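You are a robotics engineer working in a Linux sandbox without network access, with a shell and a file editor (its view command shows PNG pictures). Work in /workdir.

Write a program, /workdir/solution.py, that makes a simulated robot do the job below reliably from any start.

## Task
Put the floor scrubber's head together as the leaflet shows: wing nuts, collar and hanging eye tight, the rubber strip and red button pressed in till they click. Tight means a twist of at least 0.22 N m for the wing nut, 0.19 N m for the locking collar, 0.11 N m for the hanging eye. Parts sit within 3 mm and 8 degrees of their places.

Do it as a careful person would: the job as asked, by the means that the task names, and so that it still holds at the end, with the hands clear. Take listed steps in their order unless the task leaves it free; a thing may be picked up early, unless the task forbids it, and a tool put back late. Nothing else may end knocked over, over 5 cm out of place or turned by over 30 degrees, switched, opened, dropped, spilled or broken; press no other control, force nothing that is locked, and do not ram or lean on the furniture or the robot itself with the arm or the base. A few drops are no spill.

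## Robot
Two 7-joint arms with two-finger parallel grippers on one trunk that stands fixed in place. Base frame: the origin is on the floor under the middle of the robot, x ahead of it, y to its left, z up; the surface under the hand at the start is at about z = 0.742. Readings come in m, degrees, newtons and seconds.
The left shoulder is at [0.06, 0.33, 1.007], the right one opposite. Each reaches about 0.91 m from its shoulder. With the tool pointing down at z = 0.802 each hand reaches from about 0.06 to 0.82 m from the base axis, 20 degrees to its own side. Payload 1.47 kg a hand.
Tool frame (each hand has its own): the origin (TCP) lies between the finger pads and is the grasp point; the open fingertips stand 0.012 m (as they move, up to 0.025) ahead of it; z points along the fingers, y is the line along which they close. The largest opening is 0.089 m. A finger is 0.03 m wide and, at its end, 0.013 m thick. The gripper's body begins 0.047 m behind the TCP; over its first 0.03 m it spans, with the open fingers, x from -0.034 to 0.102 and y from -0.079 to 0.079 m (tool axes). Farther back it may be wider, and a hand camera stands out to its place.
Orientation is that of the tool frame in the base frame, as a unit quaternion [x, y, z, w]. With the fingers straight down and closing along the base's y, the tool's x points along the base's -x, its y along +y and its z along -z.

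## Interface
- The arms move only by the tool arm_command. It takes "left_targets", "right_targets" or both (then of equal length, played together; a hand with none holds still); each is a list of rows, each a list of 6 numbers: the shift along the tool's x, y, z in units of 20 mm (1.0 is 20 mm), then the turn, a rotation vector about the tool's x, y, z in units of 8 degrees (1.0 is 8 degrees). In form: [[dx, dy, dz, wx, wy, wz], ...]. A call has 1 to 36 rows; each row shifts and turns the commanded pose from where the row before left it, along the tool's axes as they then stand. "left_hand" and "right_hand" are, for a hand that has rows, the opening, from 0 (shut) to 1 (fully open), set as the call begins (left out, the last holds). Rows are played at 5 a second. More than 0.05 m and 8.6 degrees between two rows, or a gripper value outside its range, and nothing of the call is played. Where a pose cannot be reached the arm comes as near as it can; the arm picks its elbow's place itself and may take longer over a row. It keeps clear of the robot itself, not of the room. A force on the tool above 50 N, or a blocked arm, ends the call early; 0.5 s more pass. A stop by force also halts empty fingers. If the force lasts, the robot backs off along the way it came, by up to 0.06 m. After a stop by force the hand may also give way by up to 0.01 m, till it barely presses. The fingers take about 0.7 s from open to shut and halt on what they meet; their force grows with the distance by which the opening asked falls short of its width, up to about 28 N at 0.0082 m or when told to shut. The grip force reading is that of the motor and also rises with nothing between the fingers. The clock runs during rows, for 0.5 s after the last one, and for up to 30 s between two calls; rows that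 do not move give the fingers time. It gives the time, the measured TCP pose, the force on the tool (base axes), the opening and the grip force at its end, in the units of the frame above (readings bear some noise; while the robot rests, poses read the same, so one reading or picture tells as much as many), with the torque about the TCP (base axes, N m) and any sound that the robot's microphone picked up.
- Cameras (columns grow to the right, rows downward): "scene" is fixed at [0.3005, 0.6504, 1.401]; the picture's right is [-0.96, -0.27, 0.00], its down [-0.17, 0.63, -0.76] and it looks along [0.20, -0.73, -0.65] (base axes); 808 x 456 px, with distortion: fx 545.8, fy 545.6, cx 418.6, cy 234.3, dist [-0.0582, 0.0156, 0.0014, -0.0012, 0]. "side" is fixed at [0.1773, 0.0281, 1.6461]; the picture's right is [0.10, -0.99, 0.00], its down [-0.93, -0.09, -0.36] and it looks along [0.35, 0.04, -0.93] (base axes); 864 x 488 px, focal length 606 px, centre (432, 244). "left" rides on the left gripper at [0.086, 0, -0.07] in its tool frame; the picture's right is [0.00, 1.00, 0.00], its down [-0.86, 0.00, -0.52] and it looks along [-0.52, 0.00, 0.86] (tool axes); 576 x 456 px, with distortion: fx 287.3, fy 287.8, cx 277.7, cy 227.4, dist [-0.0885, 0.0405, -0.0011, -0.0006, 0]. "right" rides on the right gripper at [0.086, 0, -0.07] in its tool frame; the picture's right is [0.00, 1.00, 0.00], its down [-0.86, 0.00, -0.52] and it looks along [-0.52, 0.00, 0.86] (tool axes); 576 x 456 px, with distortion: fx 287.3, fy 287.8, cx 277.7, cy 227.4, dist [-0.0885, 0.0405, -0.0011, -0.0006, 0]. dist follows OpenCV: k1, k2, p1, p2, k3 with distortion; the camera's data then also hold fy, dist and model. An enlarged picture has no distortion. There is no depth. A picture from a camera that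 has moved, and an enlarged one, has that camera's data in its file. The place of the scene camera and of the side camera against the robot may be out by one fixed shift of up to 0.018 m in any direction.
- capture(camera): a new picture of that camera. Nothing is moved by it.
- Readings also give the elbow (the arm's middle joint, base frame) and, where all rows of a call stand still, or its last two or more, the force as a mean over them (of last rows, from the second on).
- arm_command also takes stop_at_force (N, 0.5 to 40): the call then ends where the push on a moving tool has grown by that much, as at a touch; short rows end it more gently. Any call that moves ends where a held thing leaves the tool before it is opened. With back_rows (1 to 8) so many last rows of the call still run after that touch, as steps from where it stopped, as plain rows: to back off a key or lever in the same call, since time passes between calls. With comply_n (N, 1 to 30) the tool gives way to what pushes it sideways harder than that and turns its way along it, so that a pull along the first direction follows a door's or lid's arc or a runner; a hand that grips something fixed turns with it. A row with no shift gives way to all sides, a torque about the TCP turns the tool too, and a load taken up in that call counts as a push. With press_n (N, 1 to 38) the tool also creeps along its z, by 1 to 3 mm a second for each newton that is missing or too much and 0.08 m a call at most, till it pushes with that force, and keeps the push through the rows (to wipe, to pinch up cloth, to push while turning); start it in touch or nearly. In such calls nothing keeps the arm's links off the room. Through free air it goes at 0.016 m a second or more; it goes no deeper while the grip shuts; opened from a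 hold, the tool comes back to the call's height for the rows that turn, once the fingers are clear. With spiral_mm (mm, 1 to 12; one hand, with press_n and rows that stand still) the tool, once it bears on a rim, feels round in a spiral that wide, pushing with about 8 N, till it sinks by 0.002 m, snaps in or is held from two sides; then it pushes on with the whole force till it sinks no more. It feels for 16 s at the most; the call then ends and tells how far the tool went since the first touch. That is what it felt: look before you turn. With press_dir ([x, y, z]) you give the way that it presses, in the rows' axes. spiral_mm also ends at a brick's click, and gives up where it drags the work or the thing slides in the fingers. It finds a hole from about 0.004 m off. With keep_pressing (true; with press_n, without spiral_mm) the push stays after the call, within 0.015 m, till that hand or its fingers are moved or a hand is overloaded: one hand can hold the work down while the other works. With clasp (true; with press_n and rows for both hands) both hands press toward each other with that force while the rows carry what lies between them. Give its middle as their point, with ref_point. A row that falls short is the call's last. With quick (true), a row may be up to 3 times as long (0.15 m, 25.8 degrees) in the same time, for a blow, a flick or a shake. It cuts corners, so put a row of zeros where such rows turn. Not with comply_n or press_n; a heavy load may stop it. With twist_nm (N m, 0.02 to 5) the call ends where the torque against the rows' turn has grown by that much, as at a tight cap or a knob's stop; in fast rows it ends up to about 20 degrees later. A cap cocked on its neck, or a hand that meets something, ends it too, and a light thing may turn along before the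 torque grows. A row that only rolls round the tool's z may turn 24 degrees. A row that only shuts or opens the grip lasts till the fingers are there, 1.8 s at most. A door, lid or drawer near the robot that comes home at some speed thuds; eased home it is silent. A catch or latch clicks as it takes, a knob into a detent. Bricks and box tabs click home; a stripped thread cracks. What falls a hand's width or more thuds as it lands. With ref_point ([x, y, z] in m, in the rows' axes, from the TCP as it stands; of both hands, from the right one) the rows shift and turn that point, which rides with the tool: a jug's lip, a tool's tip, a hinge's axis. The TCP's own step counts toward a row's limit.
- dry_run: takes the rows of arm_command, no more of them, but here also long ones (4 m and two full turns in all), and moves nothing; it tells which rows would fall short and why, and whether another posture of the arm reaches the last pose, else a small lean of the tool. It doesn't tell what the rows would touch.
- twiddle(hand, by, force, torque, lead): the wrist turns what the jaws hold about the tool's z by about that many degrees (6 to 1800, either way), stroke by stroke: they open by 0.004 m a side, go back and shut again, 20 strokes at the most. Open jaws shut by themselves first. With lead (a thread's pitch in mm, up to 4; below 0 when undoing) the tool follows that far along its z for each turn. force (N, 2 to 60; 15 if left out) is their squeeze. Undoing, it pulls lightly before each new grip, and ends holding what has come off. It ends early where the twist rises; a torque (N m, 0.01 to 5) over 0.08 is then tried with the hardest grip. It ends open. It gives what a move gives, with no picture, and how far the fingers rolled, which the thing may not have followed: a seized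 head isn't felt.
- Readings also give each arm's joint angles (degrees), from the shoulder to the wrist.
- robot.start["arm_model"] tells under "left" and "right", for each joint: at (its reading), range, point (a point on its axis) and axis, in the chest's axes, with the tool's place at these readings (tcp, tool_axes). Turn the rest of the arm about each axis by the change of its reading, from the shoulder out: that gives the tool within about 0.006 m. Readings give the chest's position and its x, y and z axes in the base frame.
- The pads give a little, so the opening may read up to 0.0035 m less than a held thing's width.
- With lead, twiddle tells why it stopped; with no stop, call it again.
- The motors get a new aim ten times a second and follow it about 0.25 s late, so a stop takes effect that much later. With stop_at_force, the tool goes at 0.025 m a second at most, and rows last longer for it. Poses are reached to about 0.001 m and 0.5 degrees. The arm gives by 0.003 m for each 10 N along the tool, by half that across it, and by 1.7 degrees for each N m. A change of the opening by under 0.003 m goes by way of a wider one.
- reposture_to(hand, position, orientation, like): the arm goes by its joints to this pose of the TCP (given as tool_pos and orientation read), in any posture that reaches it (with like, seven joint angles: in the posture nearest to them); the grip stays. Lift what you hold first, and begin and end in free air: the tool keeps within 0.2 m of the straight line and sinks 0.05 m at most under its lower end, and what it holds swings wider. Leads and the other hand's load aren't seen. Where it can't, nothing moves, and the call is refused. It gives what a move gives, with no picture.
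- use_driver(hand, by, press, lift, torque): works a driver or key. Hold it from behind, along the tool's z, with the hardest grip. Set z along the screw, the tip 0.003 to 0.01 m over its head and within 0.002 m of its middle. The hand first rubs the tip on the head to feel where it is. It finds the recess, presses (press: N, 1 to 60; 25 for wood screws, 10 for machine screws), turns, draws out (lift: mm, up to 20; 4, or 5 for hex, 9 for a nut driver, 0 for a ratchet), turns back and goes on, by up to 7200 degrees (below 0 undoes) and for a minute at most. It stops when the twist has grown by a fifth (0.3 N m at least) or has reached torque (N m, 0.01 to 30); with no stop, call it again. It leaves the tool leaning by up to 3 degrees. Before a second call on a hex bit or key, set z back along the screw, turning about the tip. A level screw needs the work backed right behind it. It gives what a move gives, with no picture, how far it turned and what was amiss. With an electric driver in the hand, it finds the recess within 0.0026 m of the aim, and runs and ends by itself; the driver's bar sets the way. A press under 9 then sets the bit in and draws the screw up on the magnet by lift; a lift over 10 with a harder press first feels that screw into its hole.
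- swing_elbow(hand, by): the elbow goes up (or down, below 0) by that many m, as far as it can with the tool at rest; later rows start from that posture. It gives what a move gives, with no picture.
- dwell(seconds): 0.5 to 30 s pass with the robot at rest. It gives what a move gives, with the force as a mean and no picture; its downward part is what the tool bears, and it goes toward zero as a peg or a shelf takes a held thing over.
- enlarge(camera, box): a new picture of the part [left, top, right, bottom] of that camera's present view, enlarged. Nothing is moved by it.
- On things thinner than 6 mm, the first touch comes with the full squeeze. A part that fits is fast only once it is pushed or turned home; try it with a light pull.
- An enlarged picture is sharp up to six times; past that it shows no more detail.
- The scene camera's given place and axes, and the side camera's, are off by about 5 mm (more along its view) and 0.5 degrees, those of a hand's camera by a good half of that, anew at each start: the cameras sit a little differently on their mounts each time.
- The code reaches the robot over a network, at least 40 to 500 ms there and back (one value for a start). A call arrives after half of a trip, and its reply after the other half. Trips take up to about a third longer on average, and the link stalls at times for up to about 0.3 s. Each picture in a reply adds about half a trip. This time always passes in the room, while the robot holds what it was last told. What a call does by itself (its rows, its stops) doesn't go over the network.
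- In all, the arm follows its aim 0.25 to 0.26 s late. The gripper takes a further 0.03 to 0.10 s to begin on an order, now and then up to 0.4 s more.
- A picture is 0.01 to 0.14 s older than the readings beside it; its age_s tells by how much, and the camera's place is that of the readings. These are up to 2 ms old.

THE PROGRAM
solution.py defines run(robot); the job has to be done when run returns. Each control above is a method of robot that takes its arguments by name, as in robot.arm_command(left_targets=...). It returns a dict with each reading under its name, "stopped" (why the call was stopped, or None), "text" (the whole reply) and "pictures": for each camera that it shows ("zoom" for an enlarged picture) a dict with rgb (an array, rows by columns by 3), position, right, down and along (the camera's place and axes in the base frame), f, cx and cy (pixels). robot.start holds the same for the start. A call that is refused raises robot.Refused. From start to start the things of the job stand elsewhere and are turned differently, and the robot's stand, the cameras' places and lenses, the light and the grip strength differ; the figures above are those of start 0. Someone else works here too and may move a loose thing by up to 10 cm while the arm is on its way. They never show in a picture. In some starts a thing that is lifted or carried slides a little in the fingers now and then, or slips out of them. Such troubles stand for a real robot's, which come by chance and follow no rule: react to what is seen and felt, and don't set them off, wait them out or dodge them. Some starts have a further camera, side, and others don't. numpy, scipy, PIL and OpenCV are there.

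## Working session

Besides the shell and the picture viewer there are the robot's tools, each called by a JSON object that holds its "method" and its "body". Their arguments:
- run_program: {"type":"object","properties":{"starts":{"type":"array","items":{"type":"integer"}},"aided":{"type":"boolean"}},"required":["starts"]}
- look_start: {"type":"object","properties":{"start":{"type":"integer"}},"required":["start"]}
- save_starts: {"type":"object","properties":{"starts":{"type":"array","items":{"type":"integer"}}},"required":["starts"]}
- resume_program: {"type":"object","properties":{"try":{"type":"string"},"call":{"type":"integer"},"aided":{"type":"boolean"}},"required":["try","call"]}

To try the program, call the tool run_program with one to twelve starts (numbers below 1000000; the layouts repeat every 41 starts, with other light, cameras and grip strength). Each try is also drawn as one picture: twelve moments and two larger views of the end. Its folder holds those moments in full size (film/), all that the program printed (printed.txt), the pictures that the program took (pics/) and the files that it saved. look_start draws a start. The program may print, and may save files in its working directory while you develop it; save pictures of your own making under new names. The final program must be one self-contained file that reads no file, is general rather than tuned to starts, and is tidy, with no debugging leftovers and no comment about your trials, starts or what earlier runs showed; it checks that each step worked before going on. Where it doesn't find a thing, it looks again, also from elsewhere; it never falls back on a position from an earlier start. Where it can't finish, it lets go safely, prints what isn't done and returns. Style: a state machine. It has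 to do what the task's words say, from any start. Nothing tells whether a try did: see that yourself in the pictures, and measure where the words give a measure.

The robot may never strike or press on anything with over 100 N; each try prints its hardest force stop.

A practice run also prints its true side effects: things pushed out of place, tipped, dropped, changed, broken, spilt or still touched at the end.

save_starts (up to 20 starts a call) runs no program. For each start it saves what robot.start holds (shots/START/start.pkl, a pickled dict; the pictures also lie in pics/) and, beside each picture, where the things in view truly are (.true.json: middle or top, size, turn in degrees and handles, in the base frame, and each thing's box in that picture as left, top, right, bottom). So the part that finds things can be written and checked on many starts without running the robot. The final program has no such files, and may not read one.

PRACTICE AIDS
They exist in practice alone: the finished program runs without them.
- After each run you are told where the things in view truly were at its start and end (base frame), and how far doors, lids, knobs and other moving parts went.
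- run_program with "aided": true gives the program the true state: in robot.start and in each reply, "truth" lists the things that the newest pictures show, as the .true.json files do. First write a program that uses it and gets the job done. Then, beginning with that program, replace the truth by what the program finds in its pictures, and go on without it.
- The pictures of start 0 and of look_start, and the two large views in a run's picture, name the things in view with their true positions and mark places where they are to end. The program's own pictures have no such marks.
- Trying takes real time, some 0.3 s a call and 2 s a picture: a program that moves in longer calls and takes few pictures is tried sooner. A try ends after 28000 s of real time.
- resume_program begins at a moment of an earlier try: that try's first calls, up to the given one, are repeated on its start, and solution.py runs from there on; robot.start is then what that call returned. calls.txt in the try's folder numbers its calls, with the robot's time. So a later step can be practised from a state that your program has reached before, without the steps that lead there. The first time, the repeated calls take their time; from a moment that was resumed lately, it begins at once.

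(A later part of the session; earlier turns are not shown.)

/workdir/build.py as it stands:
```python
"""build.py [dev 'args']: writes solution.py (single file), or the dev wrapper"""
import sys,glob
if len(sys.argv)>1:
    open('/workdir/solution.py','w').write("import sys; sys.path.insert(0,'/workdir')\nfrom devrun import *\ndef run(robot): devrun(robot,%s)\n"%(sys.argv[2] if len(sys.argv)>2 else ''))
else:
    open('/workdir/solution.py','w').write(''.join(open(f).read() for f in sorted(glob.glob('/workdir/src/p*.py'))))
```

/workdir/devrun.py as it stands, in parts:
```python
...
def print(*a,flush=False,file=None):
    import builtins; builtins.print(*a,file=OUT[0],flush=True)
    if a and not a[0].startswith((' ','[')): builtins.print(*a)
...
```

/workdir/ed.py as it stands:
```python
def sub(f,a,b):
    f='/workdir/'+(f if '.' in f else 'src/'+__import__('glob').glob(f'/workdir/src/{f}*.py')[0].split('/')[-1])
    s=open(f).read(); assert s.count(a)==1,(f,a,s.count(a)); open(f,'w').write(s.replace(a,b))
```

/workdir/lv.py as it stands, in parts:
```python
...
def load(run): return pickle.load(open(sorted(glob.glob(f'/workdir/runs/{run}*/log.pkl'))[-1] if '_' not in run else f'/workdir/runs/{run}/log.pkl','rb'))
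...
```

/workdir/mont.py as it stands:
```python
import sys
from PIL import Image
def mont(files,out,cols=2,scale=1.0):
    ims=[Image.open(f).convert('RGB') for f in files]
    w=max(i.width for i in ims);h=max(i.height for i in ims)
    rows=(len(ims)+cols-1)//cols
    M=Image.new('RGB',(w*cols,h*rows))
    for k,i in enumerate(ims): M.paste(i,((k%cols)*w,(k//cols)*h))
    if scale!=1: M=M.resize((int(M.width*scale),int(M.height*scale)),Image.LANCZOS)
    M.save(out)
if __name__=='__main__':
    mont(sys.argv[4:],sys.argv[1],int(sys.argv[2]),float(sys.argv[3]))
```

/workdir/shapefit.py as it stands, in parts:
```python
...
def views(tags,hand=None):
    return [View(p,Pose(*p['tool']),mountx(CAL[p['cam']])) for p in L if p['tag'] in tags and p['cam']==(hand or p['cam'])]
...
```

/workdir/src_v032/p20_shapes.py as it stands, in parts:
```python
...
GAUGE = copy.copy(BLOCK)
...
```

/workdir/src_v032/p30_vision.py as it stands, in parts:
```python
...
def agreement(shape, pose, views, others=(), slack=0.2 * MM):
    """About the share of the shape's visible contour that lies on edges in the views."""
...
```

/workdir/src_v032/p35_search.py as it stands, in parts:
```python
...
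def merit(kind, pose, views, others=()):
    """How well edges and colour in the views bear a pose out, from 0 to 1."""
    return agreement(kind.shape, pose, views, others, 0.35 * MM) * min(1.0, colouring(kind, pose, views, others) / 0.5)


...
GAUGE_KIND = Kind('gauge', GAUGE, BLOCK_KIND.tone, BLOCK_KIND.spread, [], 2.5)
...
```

View /workdir/runs/033_start15/film.png

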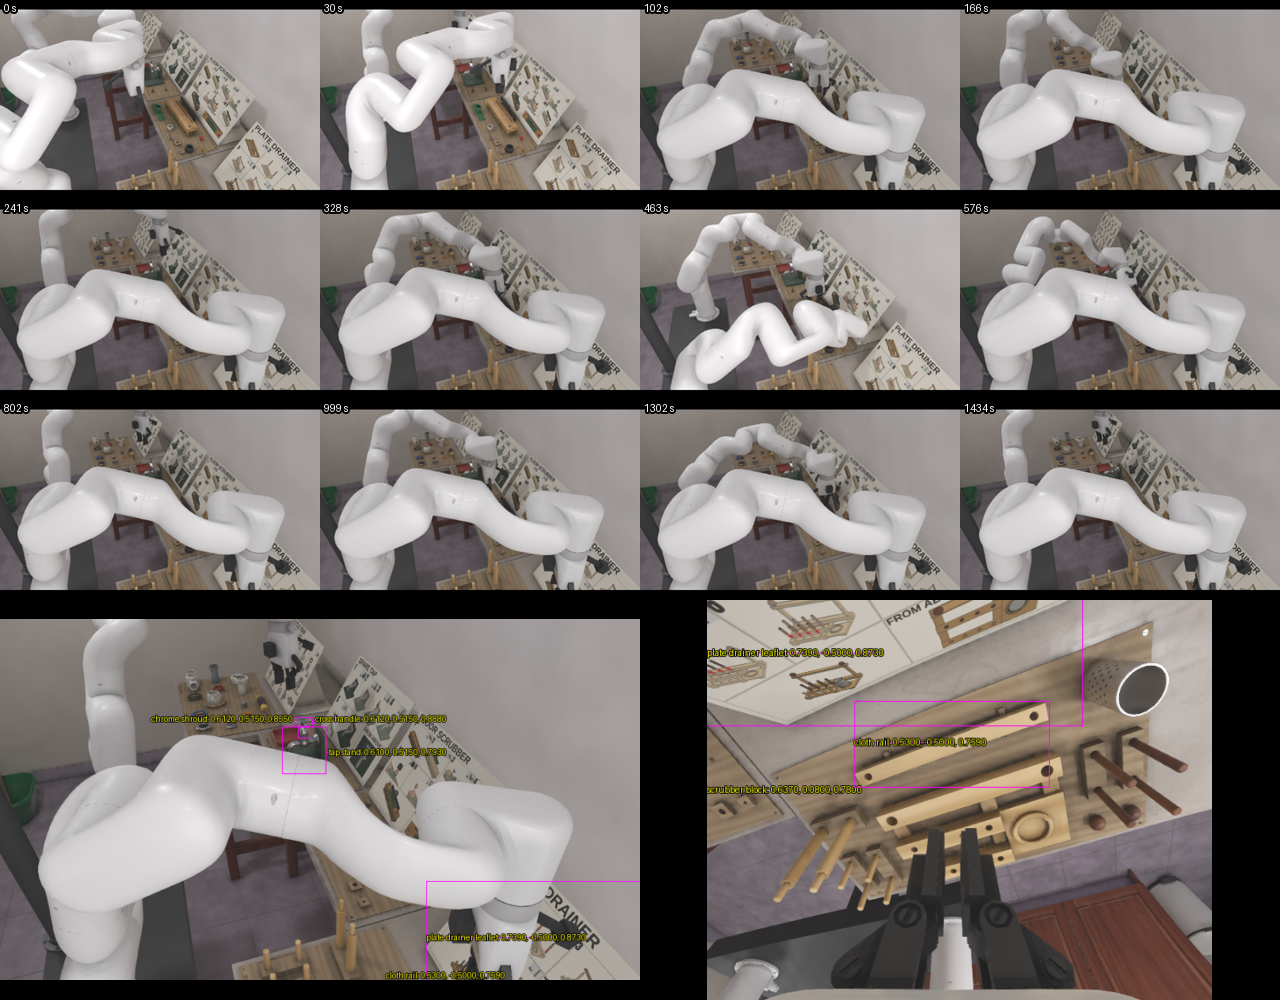

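```bash
cd /workdir && for s in 2 15; do ls runs/033_start$s/pics/*.png | tail -44 | xargs -n1 basename | tr '\n' ' '; echo; done; python mont.py v/a.png 8 0.4 $(ls runs/033_start15/pics/*.png | tail -40)
```

```text
728_zoom.png 729_zoom.png 736_zoom.png 737_zoom.png 738_zoom.png 740_zoom.png 741_zoom.png 742_zoom.png 743_zoom.png 744_zoom.png 745_zoom.png 756_zoom.png 757_zoom.png 758_zoom.png 761_zoom.png 762_zoom.png 763_zoom.png 764_zoom.png 765_zoom.png 766_zoom.png 768_zoom.png 769_zoom.png 770_zoom.png 771_zoom.png 772_zoom.png 773_zoom.png 776_zoom.png 777_zoom.png 778_zoom.png 779_zoom.png 780_zoom.png 781_zoom.png 784_zoom.png 785_zoom.png 786_zoom.png 787_zoom.png 788_zoom.png 789_zoom.png 791_zoom.png 792_zoom.png 793_zoom.png 795_zoom.png 796_zoom.png 797_zoom.png 
704_zoom.png 705_zoom.png 711_zoom.png 712_zoom.png 713_zoom.png 715_zoom.png 716_zoom.png 717_zoom.png 718_zoom.png 719_zoom.png 720_zoom.png 730_zoom.png 731_zoom.png 732_zoom.png 736_zoom.png 737_zoom.png 738_zoom.png 739_zoom.png 740_zoom.png 741_zoom.png 745_zoom.png 746_zoom.png 747_zoom.png 748_zoom.png 749_zoom.png 750_zoom.png 755_zoom.png 756_zoom.png 757_zoom.png 758_zoom.png 759_zoom.png 760_zoom.png 762_zoom.png 763_zoom.png 764_zoom.png 765_zoom.png 766_zoom.png 767_zoom.png 770_zoom.png 771_zoom.png 772_zoom.png 774_zoom.png 775_zoom.png 776_zoom.png 
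```

View /workdir/v/a.png

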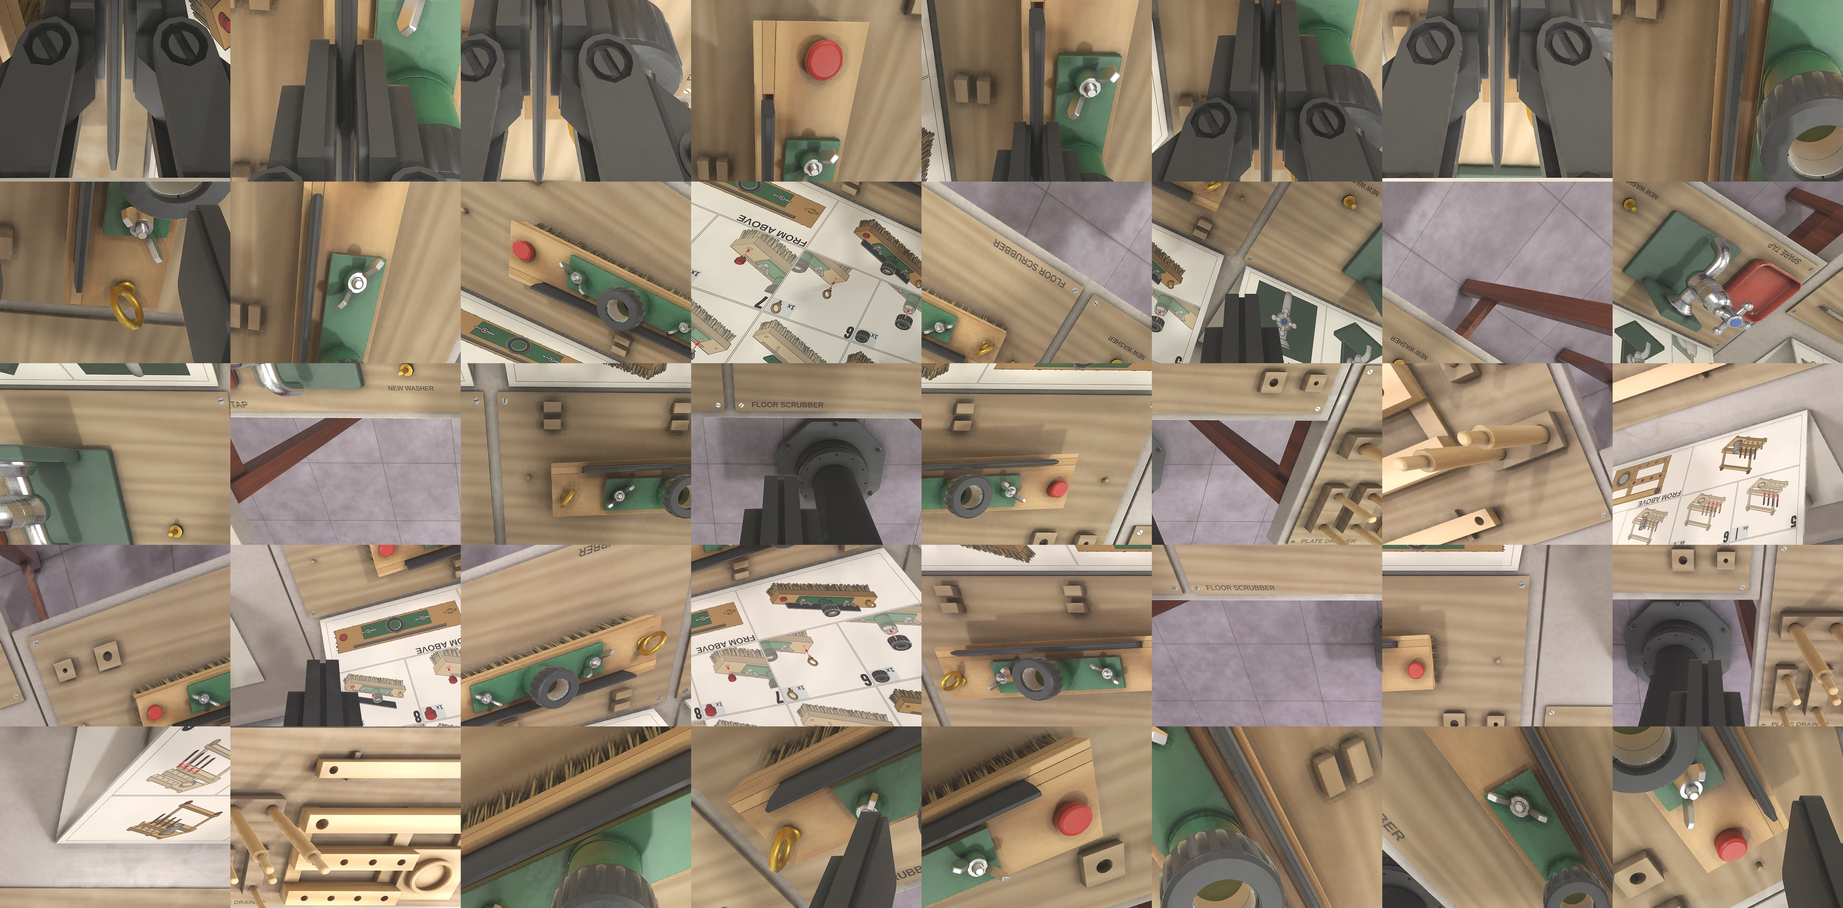

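```bash
cd /workdir && python - <<'E'
import cv2,numpy as np
a=[cv2.rotate(cv2.imread(f'runs/033_start15/pics/{n}_zoom.png'),cv2.ROTATE_180) for n in (737,756,758)]
cv2.imwrite('v/a.png',np.hstack(a))
E
```

```text
(no output)
```

View /workdir/v/a.png

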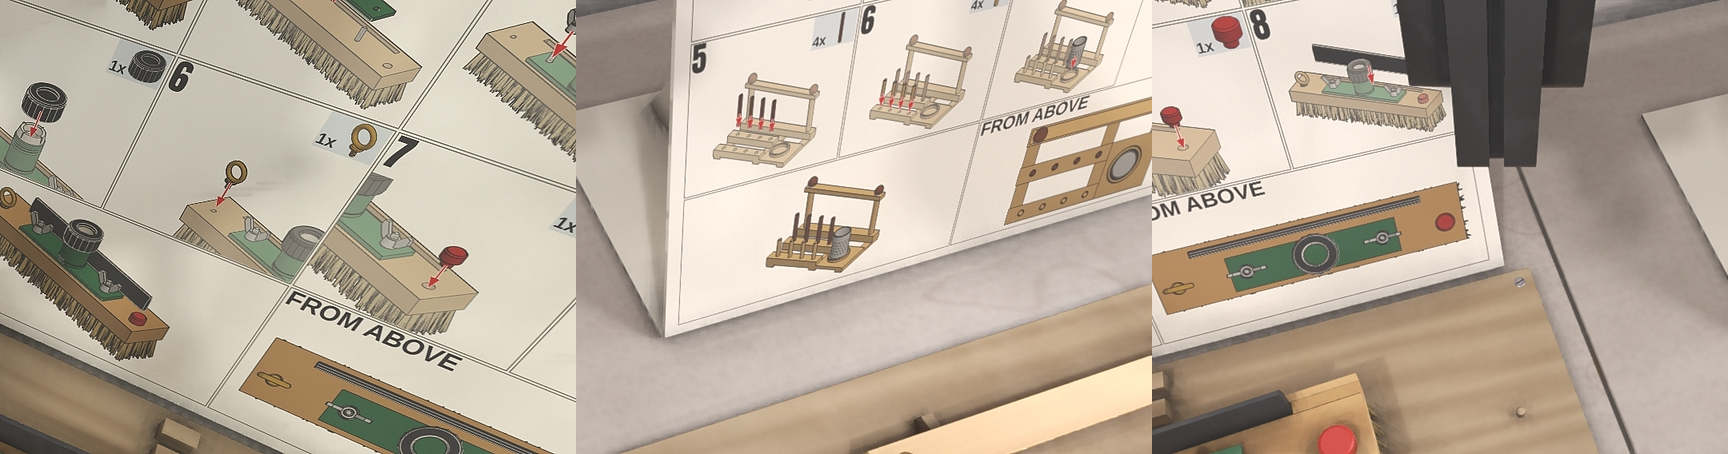

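```bash
cd /workdir && python - <<'E'
from ed import sub
sub('p70',"if min(merit(GAUGE_KIND, block, views[k:k + 2]) for k in (0, 2, 4)) < 0.36 - 0.025 * self.setbacks:","if min(agreement(GAUGE, block, views[k:k + 2]) for k in (0, 2, 4)) < 0.27 - 0.02 * self.setbacks:")
E
grep -H -E "^[a-z ]+, [a-z_]+: " runs/02[6-9]*/printed.txt runs/03[013]*/printed.txt | sed 's/runs.//; s/.printed.txt//' | grep -v -E "031_start27|030_start29" | cut -c1-140; python build.py dev
```

```text
026_start1:socket plate, calibrate: the views of the block do not agree
026_start1:wing nut, check: the right hand did not get there: it fell short
026_start1:wing nut, look: the right hand did not get there: it fell short
026_start1:wing nut, look: the right hand did not get there: it fell short
026_start1:wing nut, look: the right hand did not get there: it fell short
026_start1:wing nut, look: the right hand did not get there: it fell short
026_start1:wing nut, look: the right hand did not get there: it fell short
026_start1:wing nut, look: the right hand did not get there: it fell short
026_start1:wing nut, look: the right hand did not get there: it fell short
026_start1:wing nut, look: the right hand did not get there: it fell short
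026_start1:wing nut, look: the right hand did not get there: it fell short
026_start1:wing nut, look: the right hand did not get there: it fell short
026_start14:wing nut, screw: the hand could not turn back
026_start14:wing nut, screw: the hand could not turn back
028_start1:locking collar, check: the right hand fell short
028_start1:rubber strip, carry: the left hand has no clear way
028_start1:rubber strip, carry: the left hand has no clear way
028_start1:rubber strip, carry: the left hand has no clear way
028_start1:rubber strip, carry: the left hand has no clear way
028_start1:rubber strip, carry: the left hand has no clear way
028_start1:rubber strip, carry: the left hand has no clear way
028_start21:wing nut, carry: the part slipped out of the fingers
028_start21:wing nut, look: it is not where it was seen
028_start21:wing nut, look: it is not where it was seen
028_start21:wing nut, screw: the hand could not turn back
028_start21:wing nut, screw: the hand could not turn back
028_start21:wing nut, screw: the hand could not turn back
028_start21:wing nut, screw: the hand could not turn back
028_start21:wing nut, screw: the hand could not turn back
028_start21:hanging eye, screw: the hand could not turn back
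028_start26:socket plate, carry: the block is not where it was
028_start26:socket plate, carry: the block is not where it was
028_start26:wing nut, look: it is not where it was seen
028_start26:wing nut, pick: the fingers met something on the way down
028_start26:wing nut, pick: the fingers met something on the way down
028_start26:wing nut, screw: the hand could not turn back
028_start26:wing nut, screw: the fingers did not close on it as expected
028_start26:rubber strip, pick: it has been moved
028_start26:rubber strip, pick: it has been moved
028_start26:rubber strip, pick: it has been moved
028_start26:rubber strip, look: it is not where it was seen
028_start26:rubber strip, pick: it has been moved
028_start26:rubber strip, look: it is not where it was seen
028_start26:rubber strip, look: it is not where it was seen
028_start26:rubber strip, look: it was not seen
028_start26:rubber strip, look: it was not seen
028_start26:rubber strip, look: it was not seen
028_start5:wing nut, look: the left hand fell short
028_start5:hanging eye, screw: the hand could not turn back
029_start26:socket plate, look: it is not where it was seen
029_start26:wing nut, screw: the fingers did not close on it as expected
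029_start26:rubber strip, insert_strip: it does not go in
029_start26:rubber strip, recover: the left hand has no clear way
029_start29:socket plate, calibrate: the views of the block do not agree
029_start29:wing nut, plan: no hand can take it as it lies
029_start29:wing nut, look: it is not where it was seen
029_start29:wing nut, look: it is not where it was seen
029_start29:wing nut, plan: no hand can take it as it lies
029_start29:wing nut, look: it is not where it was seen
029_start29:wing nut, plan: no hand can take it as it lies
029_start29:wing nut, plan: no hand can take it as it lies
029_start29:wing nut, look: it is not where it was seen
029_start29:wing nut, plan: no hand can take it as it lies
029_start29:wing nut, plan: no hand can take it as it lies
029_start4:socket plate, carry: the block is not where it was
029_start4:socket plate, carry: the block is not where it was
029_start4:wing nut, look: it is not where it was seen
029_start4:wing nut, carry: the block is not where it was
029_start4:rubber strip, insert_strip: the left hand fell short
029_start4:rubber strip, insert_strip: the left hand fell short
029_start4:rubber strip, look: it is not where it was seen
029_start7:red button, pick: the fingers met something on the way down
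029_start7:rubber strip, check: the block is not where it was
030_start19:wing nut, screw: the fingers did not close on it as expected
030_start19:hanging eye, insert: it does not go in
030_start8:hanging eye, insert: it does not go in
031_start17:wing nut, screw: the fingers did not close on it as expected
031_start17:hanging eye, pick: the fingers did not close on it as expected
031_start17:hanging eye, pick: the fingers did not close on it as expected
031_start17:hanging eye, pick: the fingers did not close on it as expected
031_start17:hanging eye, pick: the fingers did not close on it as expected
031_start17:hanging eye, pick: the fingers did not close on it as expected
031_start17:hanging eye, insert: the left hand fell short
031_start29:wing nut, set_down: the part slipped out of the fingers
031_start29:wing nut, set_down: the part slipped out of the fingers
031_start29:wing nut, pick: the fingers did not close on it as expected
031_start9:socket plate, calibrate: the left hand fell short
031_start9:socket plate, look: it was not seen
033_start13:rubber strip, pick: the part slipped out of the fingers
033_start15:wing nut, look: it is not where it was seen
033_start15:rubber strip, pick: it has been moved
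033_start15:rubber strip, check: the block is not where it was
033_start2:socket plate, calibrate: the views of the block do not agree
033_start2:collet, look: it is not where it was seen
033_start2:rubber strip, check: the block is not where it was
033_start3:socket plate, calibrate: the views of the block do not agree
033_start3:socket plate, look: it is not where it was seen
033_start6:wing nut, look: it is not where it was seen
```

{"method": "run_program", "body": {"starts": [20,22,24,25,28,68,70,45,48,67,43,44], "aided": true}}

```text
start 20: the simulator could not run this start; take another

start 22: the simulator could not run this start; take another

start 24: the simulator could not run this start; take another

start 25: the simulator could not run this start; take another

start 28: the program did not end by itself; ended at 129 s after 49 calls; force stops 0; side effects: none; picture: runs/034_start28/film.png
truly, at the start (base frame, m): scrubber block middle [0.605, 0.165, 0.78], turned -87.0 degrees; socket plate middle [0.515, 0.266, 0.766], turned -101.0 degrees; collet middle [0.516, 0.157, 0.755], turned -95.0 degrees; wing nut middle [0.508, 0.433, 0.754], turned -108.0 degrees; wing nut middle [0.627, -0.062, 0.754], turned 117.0 degrees; locking collar middle [0.532, 0.066, 0.755], turned -92.0 degrees; rubber strip middle [0.66, 0.24, 0.76], turned -90.0 degrees; colour button middle [0.491, -0.076, 0.749], turned 151.0 degrees; hanging eye middle [0.55, -0.027, 0.763], turned 29.0 degrees; rail post middle [0.415, -0.138, 0.827], turned -90.0 degrees; rail post middle [0.415, -0.198, 0.827], turned -90.0 degrees; short peg middle [0.325, -0.138, 0.782], turned -90.0 degrees; short peg middle [0.325, -0.195, 0.782], turned -90.0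 degrees; short peg middle [0.26, -0.138, 0.782], turned -90.0 degrees; new washer middle [0.525, 0.48, 0.757], turned -90.0 degrees; short peg middle [0.26, -0.195, 0.782], turned -90.0 degrees
truly, at the end (base frame, m): scrubber block middle [0.605, 0.165, 0.78], turned -87.0 degrees; socket plate middle [0.515, 0.266, 0.766], turned -101.0 degrees; collet middle [0.516, 0.157, 0.755], turned -95.0 degrees; wing nut middle [0.508, 0.433, 0.754], turned -108.0 degrees; wing nut middle [0.627, -0.062, 0.754], turned 117.0 degrees; locking collar middle [0.532, 0.066, 0.755], turned -92.0 degrees; rubber strip middle [0.66, 0.24, 0.76], turned -90.0 degrees; colour button middle [0.491, -0.076, 0.749], turned 151.0 degrees; hanging eye middle [0.55, -0.027, 0.763], turned 29.0 degrees; floor scrubber leaflet middle [0.786, 0.155, 0.873], turned -90.0 degrees; plate drainer leaflet middle [0.689, -0.4, 0.873], turned -90.0 degrees; cloth rail middle [0.48, -0.4, 0.759], turned -90.0 degrees; new washer middle [0.525, 0.48, 0.757], turned -90.0 degrees; rail post middle [0.415, -0.138, 0.827], turned -90.0 degrees; drainer frame middle [0.325, -0.4, 0.76], turned -90.0 degrees; rail post middle [0.415, -0.198, 0.827], turned -90.0 degrees

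start 68: the program did not end by itself; ended at 127 s after 49 calls; force stops 0; side effects: none; picture: runs/034_start68/film.png
truly, at the start (base frame, m): scrubber block middle [0.593, -0.08, 0.78], turned -91.0 degrees; socket plate middle [0.556, 0.181, 0.766], turned 85.0 degrees; collet middle [0.5, -0.111, 0.755], turned 152.0 degrees; wing nut middle [0.65, 0.222, 0.754], turned 55.0 degrees; wing nut middle [0.611, -0.296, 0.75], turned 154.0 degrees; locking collar middle [0.47, -0.286, 0.755], turned -76.0 degrees; rubber strip middle [0.66, 0.04, 0.76], turned -90.0 degrees; colour button middle [0.528, 0.001, 0.753], turned -28.0 degrees; hanging eye middle [0.541, -0.254, 0.749], turned 176.0 degrees; rail post middle [0.415, -0.338, 0.827], turned -90.0 degrees; rail post middle [0.415, -0.398, 0.827], turned -90.0 degrees; short peg middle [0.325, -0.338, 0.782], turned -90.0 degrees; short peg middle [0.325, -0.395, 0.782], turned -90.0 degrees; short peg middle [0.26, -0.338, 0.782], turned -90.0 degrees; short peg middle [0.26, -0.395, 0.782], turned -90.0 degrees; cloth rail middle [0.48, -0.6, 0.759], turned -90.0 degrees
truly, at the end (base frame, m): scrubber block middle [0.593, -0.08, 0.78], turned -91.0 degrees; socket plate middle [0.556, 0.181, 0.766], turned 85.0 degrees; collet middle [0.5, -0.111, 0.755], turned 152.0 degrees; wing nut middle [0.65, 0.222, 0.754], turned 55.0 degrees; wing nut middle [0.611, -0.296, 0.75], turned 154.0 degrees; locking collar middle [0.47, -0.286, 0.755], turned -76.0 degrees; rubber strip middle [0.66, 0.04, 0.76], turned -90.0 degrees; colour button middle [0.528, 0.001, 0.753], turned -28.0 degrees; hanging eye middle [0.541, -0.254, 0.749], turned 176.0 degrees; floor scrubber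 leaflet middle [0.786, -0.045, 0.873], turned -90.0 degrees; plate drainer leaflet middle [0.689, -0.6, 0.873], turned -90.0 degrees; rail post middle [0.415, -0.398, 0.827], turned -90.0 degrees; cloth rail middle [0.48, -0.6, 0.759], turned -90.0 degrees; rail post middle [0.415, -0.338, 0.827], turned -90.0 degrees; short peg middle [0.325, -0.395, 0.782], turned -90.0 degrees; drainer frame middle [0.325, -0.6, 0.76], turned -90.0 degrees

start 70: the simulator could not run this start; take another

start 45: the simulator could not run this start; take another

start 48: the simulator could not run this start; take another

start 67: the simulator could not run this start; take another

start 43: the simulator could not run this start; take another

start 44: the simulator could not run this start; take another
```

```bash
cd /workdir; df -h /workdir /tmp | cat; free -m; du -sh runs; ps aux --sort=-rss | head -8 | cut -c1-200; ls runs | tail -14; for d in runs/034*; do echo $d; ls $d; tail -n 4 $d/dev.txt $d/printed.txt 2>/dev/null | cut -c1-200; done
```

```text
Filesystem      Size  Used Avail Use% Mounted on
/dev/vda        252G  3.7G   78G   5% /
/dev/vda        252G  3.7G   78G   5% /
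               total        used        free      shared  buff/cache   available
Mem:            3987         304        3750          13         113        3683
Swap:              0           0           0
2.2G	runs
USER       PID %CPU %MEM    VSZ   RSS TTY      STAT START   TIME COMMAND
root         1  0.7  0.3  68148 13528 ?        S<Ll 16:37   1:32 /process_api --firecracker-init --addr 0.0.0.0:2024 --max-ws-buffer-size 32768 --block-local-connections --log-vsock-port 5002 --contro
agent    14455  0.0  0.1   7112  4220 ?        R    20:08   0:00 ps aux --sort=-rss
agent    14457  0.0  0.0   7696  3416 ?        S    20:08   0:00 cut -c1-200
agent    14456  0.0  0.0   7696  3244 ?        S    20:08   0:00 head -8
agent      918  0.0  0.0   5892  3104 ?        Ss   16:39   0:00 bash /dev/fd/3
agent    14447  0.0  0.0   5892  3096 ?        S    20:08   0:00 bash /dev/fd/3
033_start3
033_start6
034_start20
034_start22
034_start24
034_start25
034_start28
034_start43
034_start44
034_start45
034_start48
034_start67
034_start68
034_start70
runs/034_start20
dev.txt
pics
printed.txt
solution.py
==> runs/034_start20/dev.txt <==
      GAUGE #6 q0.71 moved [-0.65  2.4 ] -0.16
      mount d[-1.48 -0.6   0.16] r[-0.16 -0.09 -0.18] [0.72, 0.55, 0.64, 0.54, 0.63, 0.67] 7
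      BOARD #8 q0.34 moved [-1.31  1.75] -0.01
[141s real 395 sim 108 c49] SORT socket plate

==> runs/034_start20/printed.txt <==
runs/034_start22
dev.txt
pics
printed.txt
solution.py
==> runs/034_start22/dev.txt <==
      GAUGE #6 q0.41 moved [ 5.54 -1.34] -0.40
      mount d[ 0.48 -2.47 -7.05] r[-0.15 -0.08 -0.02] [0.67, 0.46, 0.65, 0.61, 0.74, 0.49] 7
      BOARD #8 q0.32 moved [-0.19  1.02] 0.05
[126s real 418 sim 112 c49] SORT socket plate

==> runs/034_start22/printed.txt <==
runs/034_start24
dev.txt
pics
printed.txt
solution.py
==> runs/034_start24/dev.txt <==
      GAUGE #6 q0.61 moved [-0.64  1.73] 0.16
      mount d[-0.13 -0.04  0.44] r[ 0.06 -0.34 -0.26] [0.58, 0.5, 0.57, 0.39, 0.57, 0.49] 7
      BOARD #8 q0.36 moved [-8.4   3.22] 0.05
[134s real 355 sim 104 c47] SORT socket plate

==> runs/034_start24/printed.txt <==
runs/034_start25
dev.txt
pics
printed.txt
solution.py
==> runs/034_start25/dev.txt <==
      GAUGE #6 q0.69 moved [0.89 2.31] -0.33
      mount d[-2.63  1.54  0.03] r[0.39 0.11 0.16] [0.69, 0.51, 0.58, 0.51, 0.59, 0.64] 7
      BOARD #8 q0.31 moved [-3.1   0.98] 0.13
[140s real 394 sim 111 c49] SORT socket plate

==> runs/034_start25/printed.txt <==
runs/034_start28
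calls.txt
dev.txt
film
film.png
pics
printed.txt
solution.py
==> runs/034_start28/dev.txt <==
      GAUGE #6 q0.64 moved [ 3.95 -0.87] -0.22
      mount d[ 0.05 -3.35 -1.5 ] r[ 0.12 -0.15 -0.11] [0.65, 0.63, 0.51, 0.66, 0.64, 0.64] 7
      BOARD #8 q0.27 moved [3.12 2.1 ] 0.30
[128s real 406 sim 114 c49] SORT socket plate

==> runs/034_start28/printed.txt <==
runs/034_start43
dev.txt
pics
printed.txt
solution.py
==> runs/034_start43/dev.txt <==
      GAUGE #6 q0.52 moved [ 3.49 -0.27] -0.15
      mount d[-0.44 -4.51 -0.36] r[-0.26  0.07 -0.06] [0.68, 0.51, 0.51, 0.41, 0.43, 0.54] 7
      BOARD #8 q0.42 moved [-1.96 -1.17] -0.11
[116s real 363 sim 92 c47] SORT socket plate

==> runs/034_start43/printed.txt <==
runs/034_start44
dev.txt
pics
printed.txt
solution.py
==> runs/034_start44/dev.txt <==
      GAUGE #6 q0.57 moved [ 2.77 -0.27] -0.45
      mount d[-1.75 -1.52  0.22] r[ 0.17 -0.06 -0.07] [0.44, 0.44, 0.58, 0.62, 0.75, 0.62] 7
      BOARD #8 q0.36 moved [-0.57  0.01] -0.02
[112s real 401 sim 108 c49] SORT socket plate

==> runs/034_start44/printed.txt <==
runs/034_start45
dev.txt
pics
printed.txt
solution.py
==> runs/034_start45/dev.txt <==
      GAUGE #6 q0.69 moved [ 0.26 -4.67] 0.14
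      mount d[-3.2   1.25 -1.34] r[-0.23 -0.24 -0.08] [0.68, 0.45, 0.52, 0.45, 0.51, 0.71] 7
      BOARD #8 q0.34 moved [-0.3   0.39] -0.02
[114s real 377 sim 97 c49] SORT socket plate

==> runs/034_start45/printed.txt <==
runs/034_start48
dev.txt
pics
printed.txt
solution.py
==> runs/034_start48/dev.txt <==
      GAUGE #6 q0.34 moved [-4.57  4.36] 0.75
      mount d[-2.56  1.62  4.56] r[-0.01  0.25  0.01] [0.71, 0.58, 0.6, 0.46, 0.56, 0.56] 7
      BOARD #8 q0.26 moved [0.08 1.18] -0.24
[124s real 435 sim 113 c47] SORT socket plate

==> runs/034_start48/printed.txt <==
runs/034_start67
dev.txt
pics
printed.txt
solution.py
==> runs/034_start67/dev.txt <==
      GAUGE #6 q0.69 moved [ 1.49 -1.56] 0.19
      mount d[ 1.4  -3.09 -1.78] r[-0.32  0.01  0.04] [0.66, 0.54, 0.64, 0.49, 0.72, 0.52] 7
      BOARD #8 q0.40 moved [ 1.2  -0.83] -0.19
[124s real 398 sim 114 c47] SORT socket plate

==> runs/034_start67/printed.txt <==
runs/034_start68
calls.txt
dev.txt
film
film.png
pics
printed.txt
solution.py
==> runs/034_start68/dev.txt <==
      GAUGE #6 q0.69 moved [-1.3  -2.79] -0.18
      mount d[ 2.62  1.17 -1.44] r[ 0.1   0.01 -0.05] [0.21, 0.41, 0.67, 0.49, 0.73, 0.27] 7
      BOARD #8 q0.29 moved [ 1.31 -1.67] 0.01
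[126s real 362 sim 100 c49] SORT socket plate

==> runs/034_start68/printed.txt <==
runs/034_start70
dev.txt
pics
printed.txt
solution.py
==> runs/034_start70/dev.txt <==
      GAUGE #6 q0.20 moved [-2.08 -3.12] 0.03
      mount d[ 2.31 -1.27  4.4 ] r[-0.1   0.5   0.21] [0.63, 0.55, 0.59, 0.53, 0.6, 0.59] 7
      BOARD #8 q0.26 moved [0.19 0.23] 0.00
[144s real 460 sim 121 c49] SORT socket plate

==> runs/034_start70/printed.txt <==
```

```bash
cd /workdir && cat runs/034_start20/pics/003_zoom.json 2>/dev/null || (ls runs/034_start20/pics | head; cat $(ls runs/034_start20/pics/*zoom.json | head -1)); ls shots | tr '\n' ' '; ls runs/*/survey.pkl | tr '\n' ' '; python -c "
import pickle
s=pickle.load(open('shots/20/start.pkl','rb')); print(s.keys()); print({k:(v if k!='rgb' else v.shape) for k,v in s['pictures']['left'].items()})"; python -c "import cv2; print(cv2.__version__, cv2.getNumThreads())"
```

```text
000_left.json
000_left.png
000_right.json
000_right.png
000_scene.json
000_scene.png
000_side.json
000_side.png
006_zoom.json
006_zoom.png
{"position": [0.4739, 0.1803, 1.1603], "right": [-0.4605, 0.8876, -0.0004], "down": [0.7588, 0.3939, 0.5188], "along": [0.4607, 0.2385, -0.8549], "f": 731.4, "cx": 578.1, "cy": 603.3, "age_s": 0.033}0 1 10 11 12 13 14 15 16 17 18 19 2 20 21 22 23 24 25 26 27 28 29 3 4 5 6 7 8 9 runs/023_start29/survey.pkl runs/023_start5/survey.pkl runs/024_start0/survey.pkl runs/024_start29/survey.pkl runs/024_start5/survey.pkl runs/024_start7/survey.pkl runs/024_start8/survey.pkl runs/024_start9/survey.pkl runs/025_start19/survey.pkl runs/025_start21/survey.pkl runs/025_start27/survey.pkl runs/025_start4/survey.pkl dict_keys(['stopped', 'text', 't', 'left_tool_pos', 'left_orientation', 'left_ft_force', 'left_moment', 'left_gripper_width', 'left_finger_force',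 'left_joint angles', 'left_elbow', 'right_tool_pos', 'right_orientation', 'right_ft_force', 'right_moment', 'right_gripper_width', 'right_finger_force', 'right_joint angles', 'right_elbow', 'chest position', 'chest axes', 'pictures', 'arm_model'])
{'position': array([0.4005, 0.3063, 1.096 ]), 'right': array([-1.9e-03,  1.0e+00,  6.0e-04]), 'down': array([0.8564, 0.0013, 0.5164]), 'along': array([ 0.5164,  0.0016, -0.8564]), 'f': 287.3, 'cx': 277.7, 'cy': 227.4, 'fy': 287.8, 'dist': array([-0.0885,  0.0405, -0.0011, -0.0006,  0.    ]), 'model': 'radial', 'age_s': 0.053, 'rgb': (456, 576, 3)}
4.12.0 2
```

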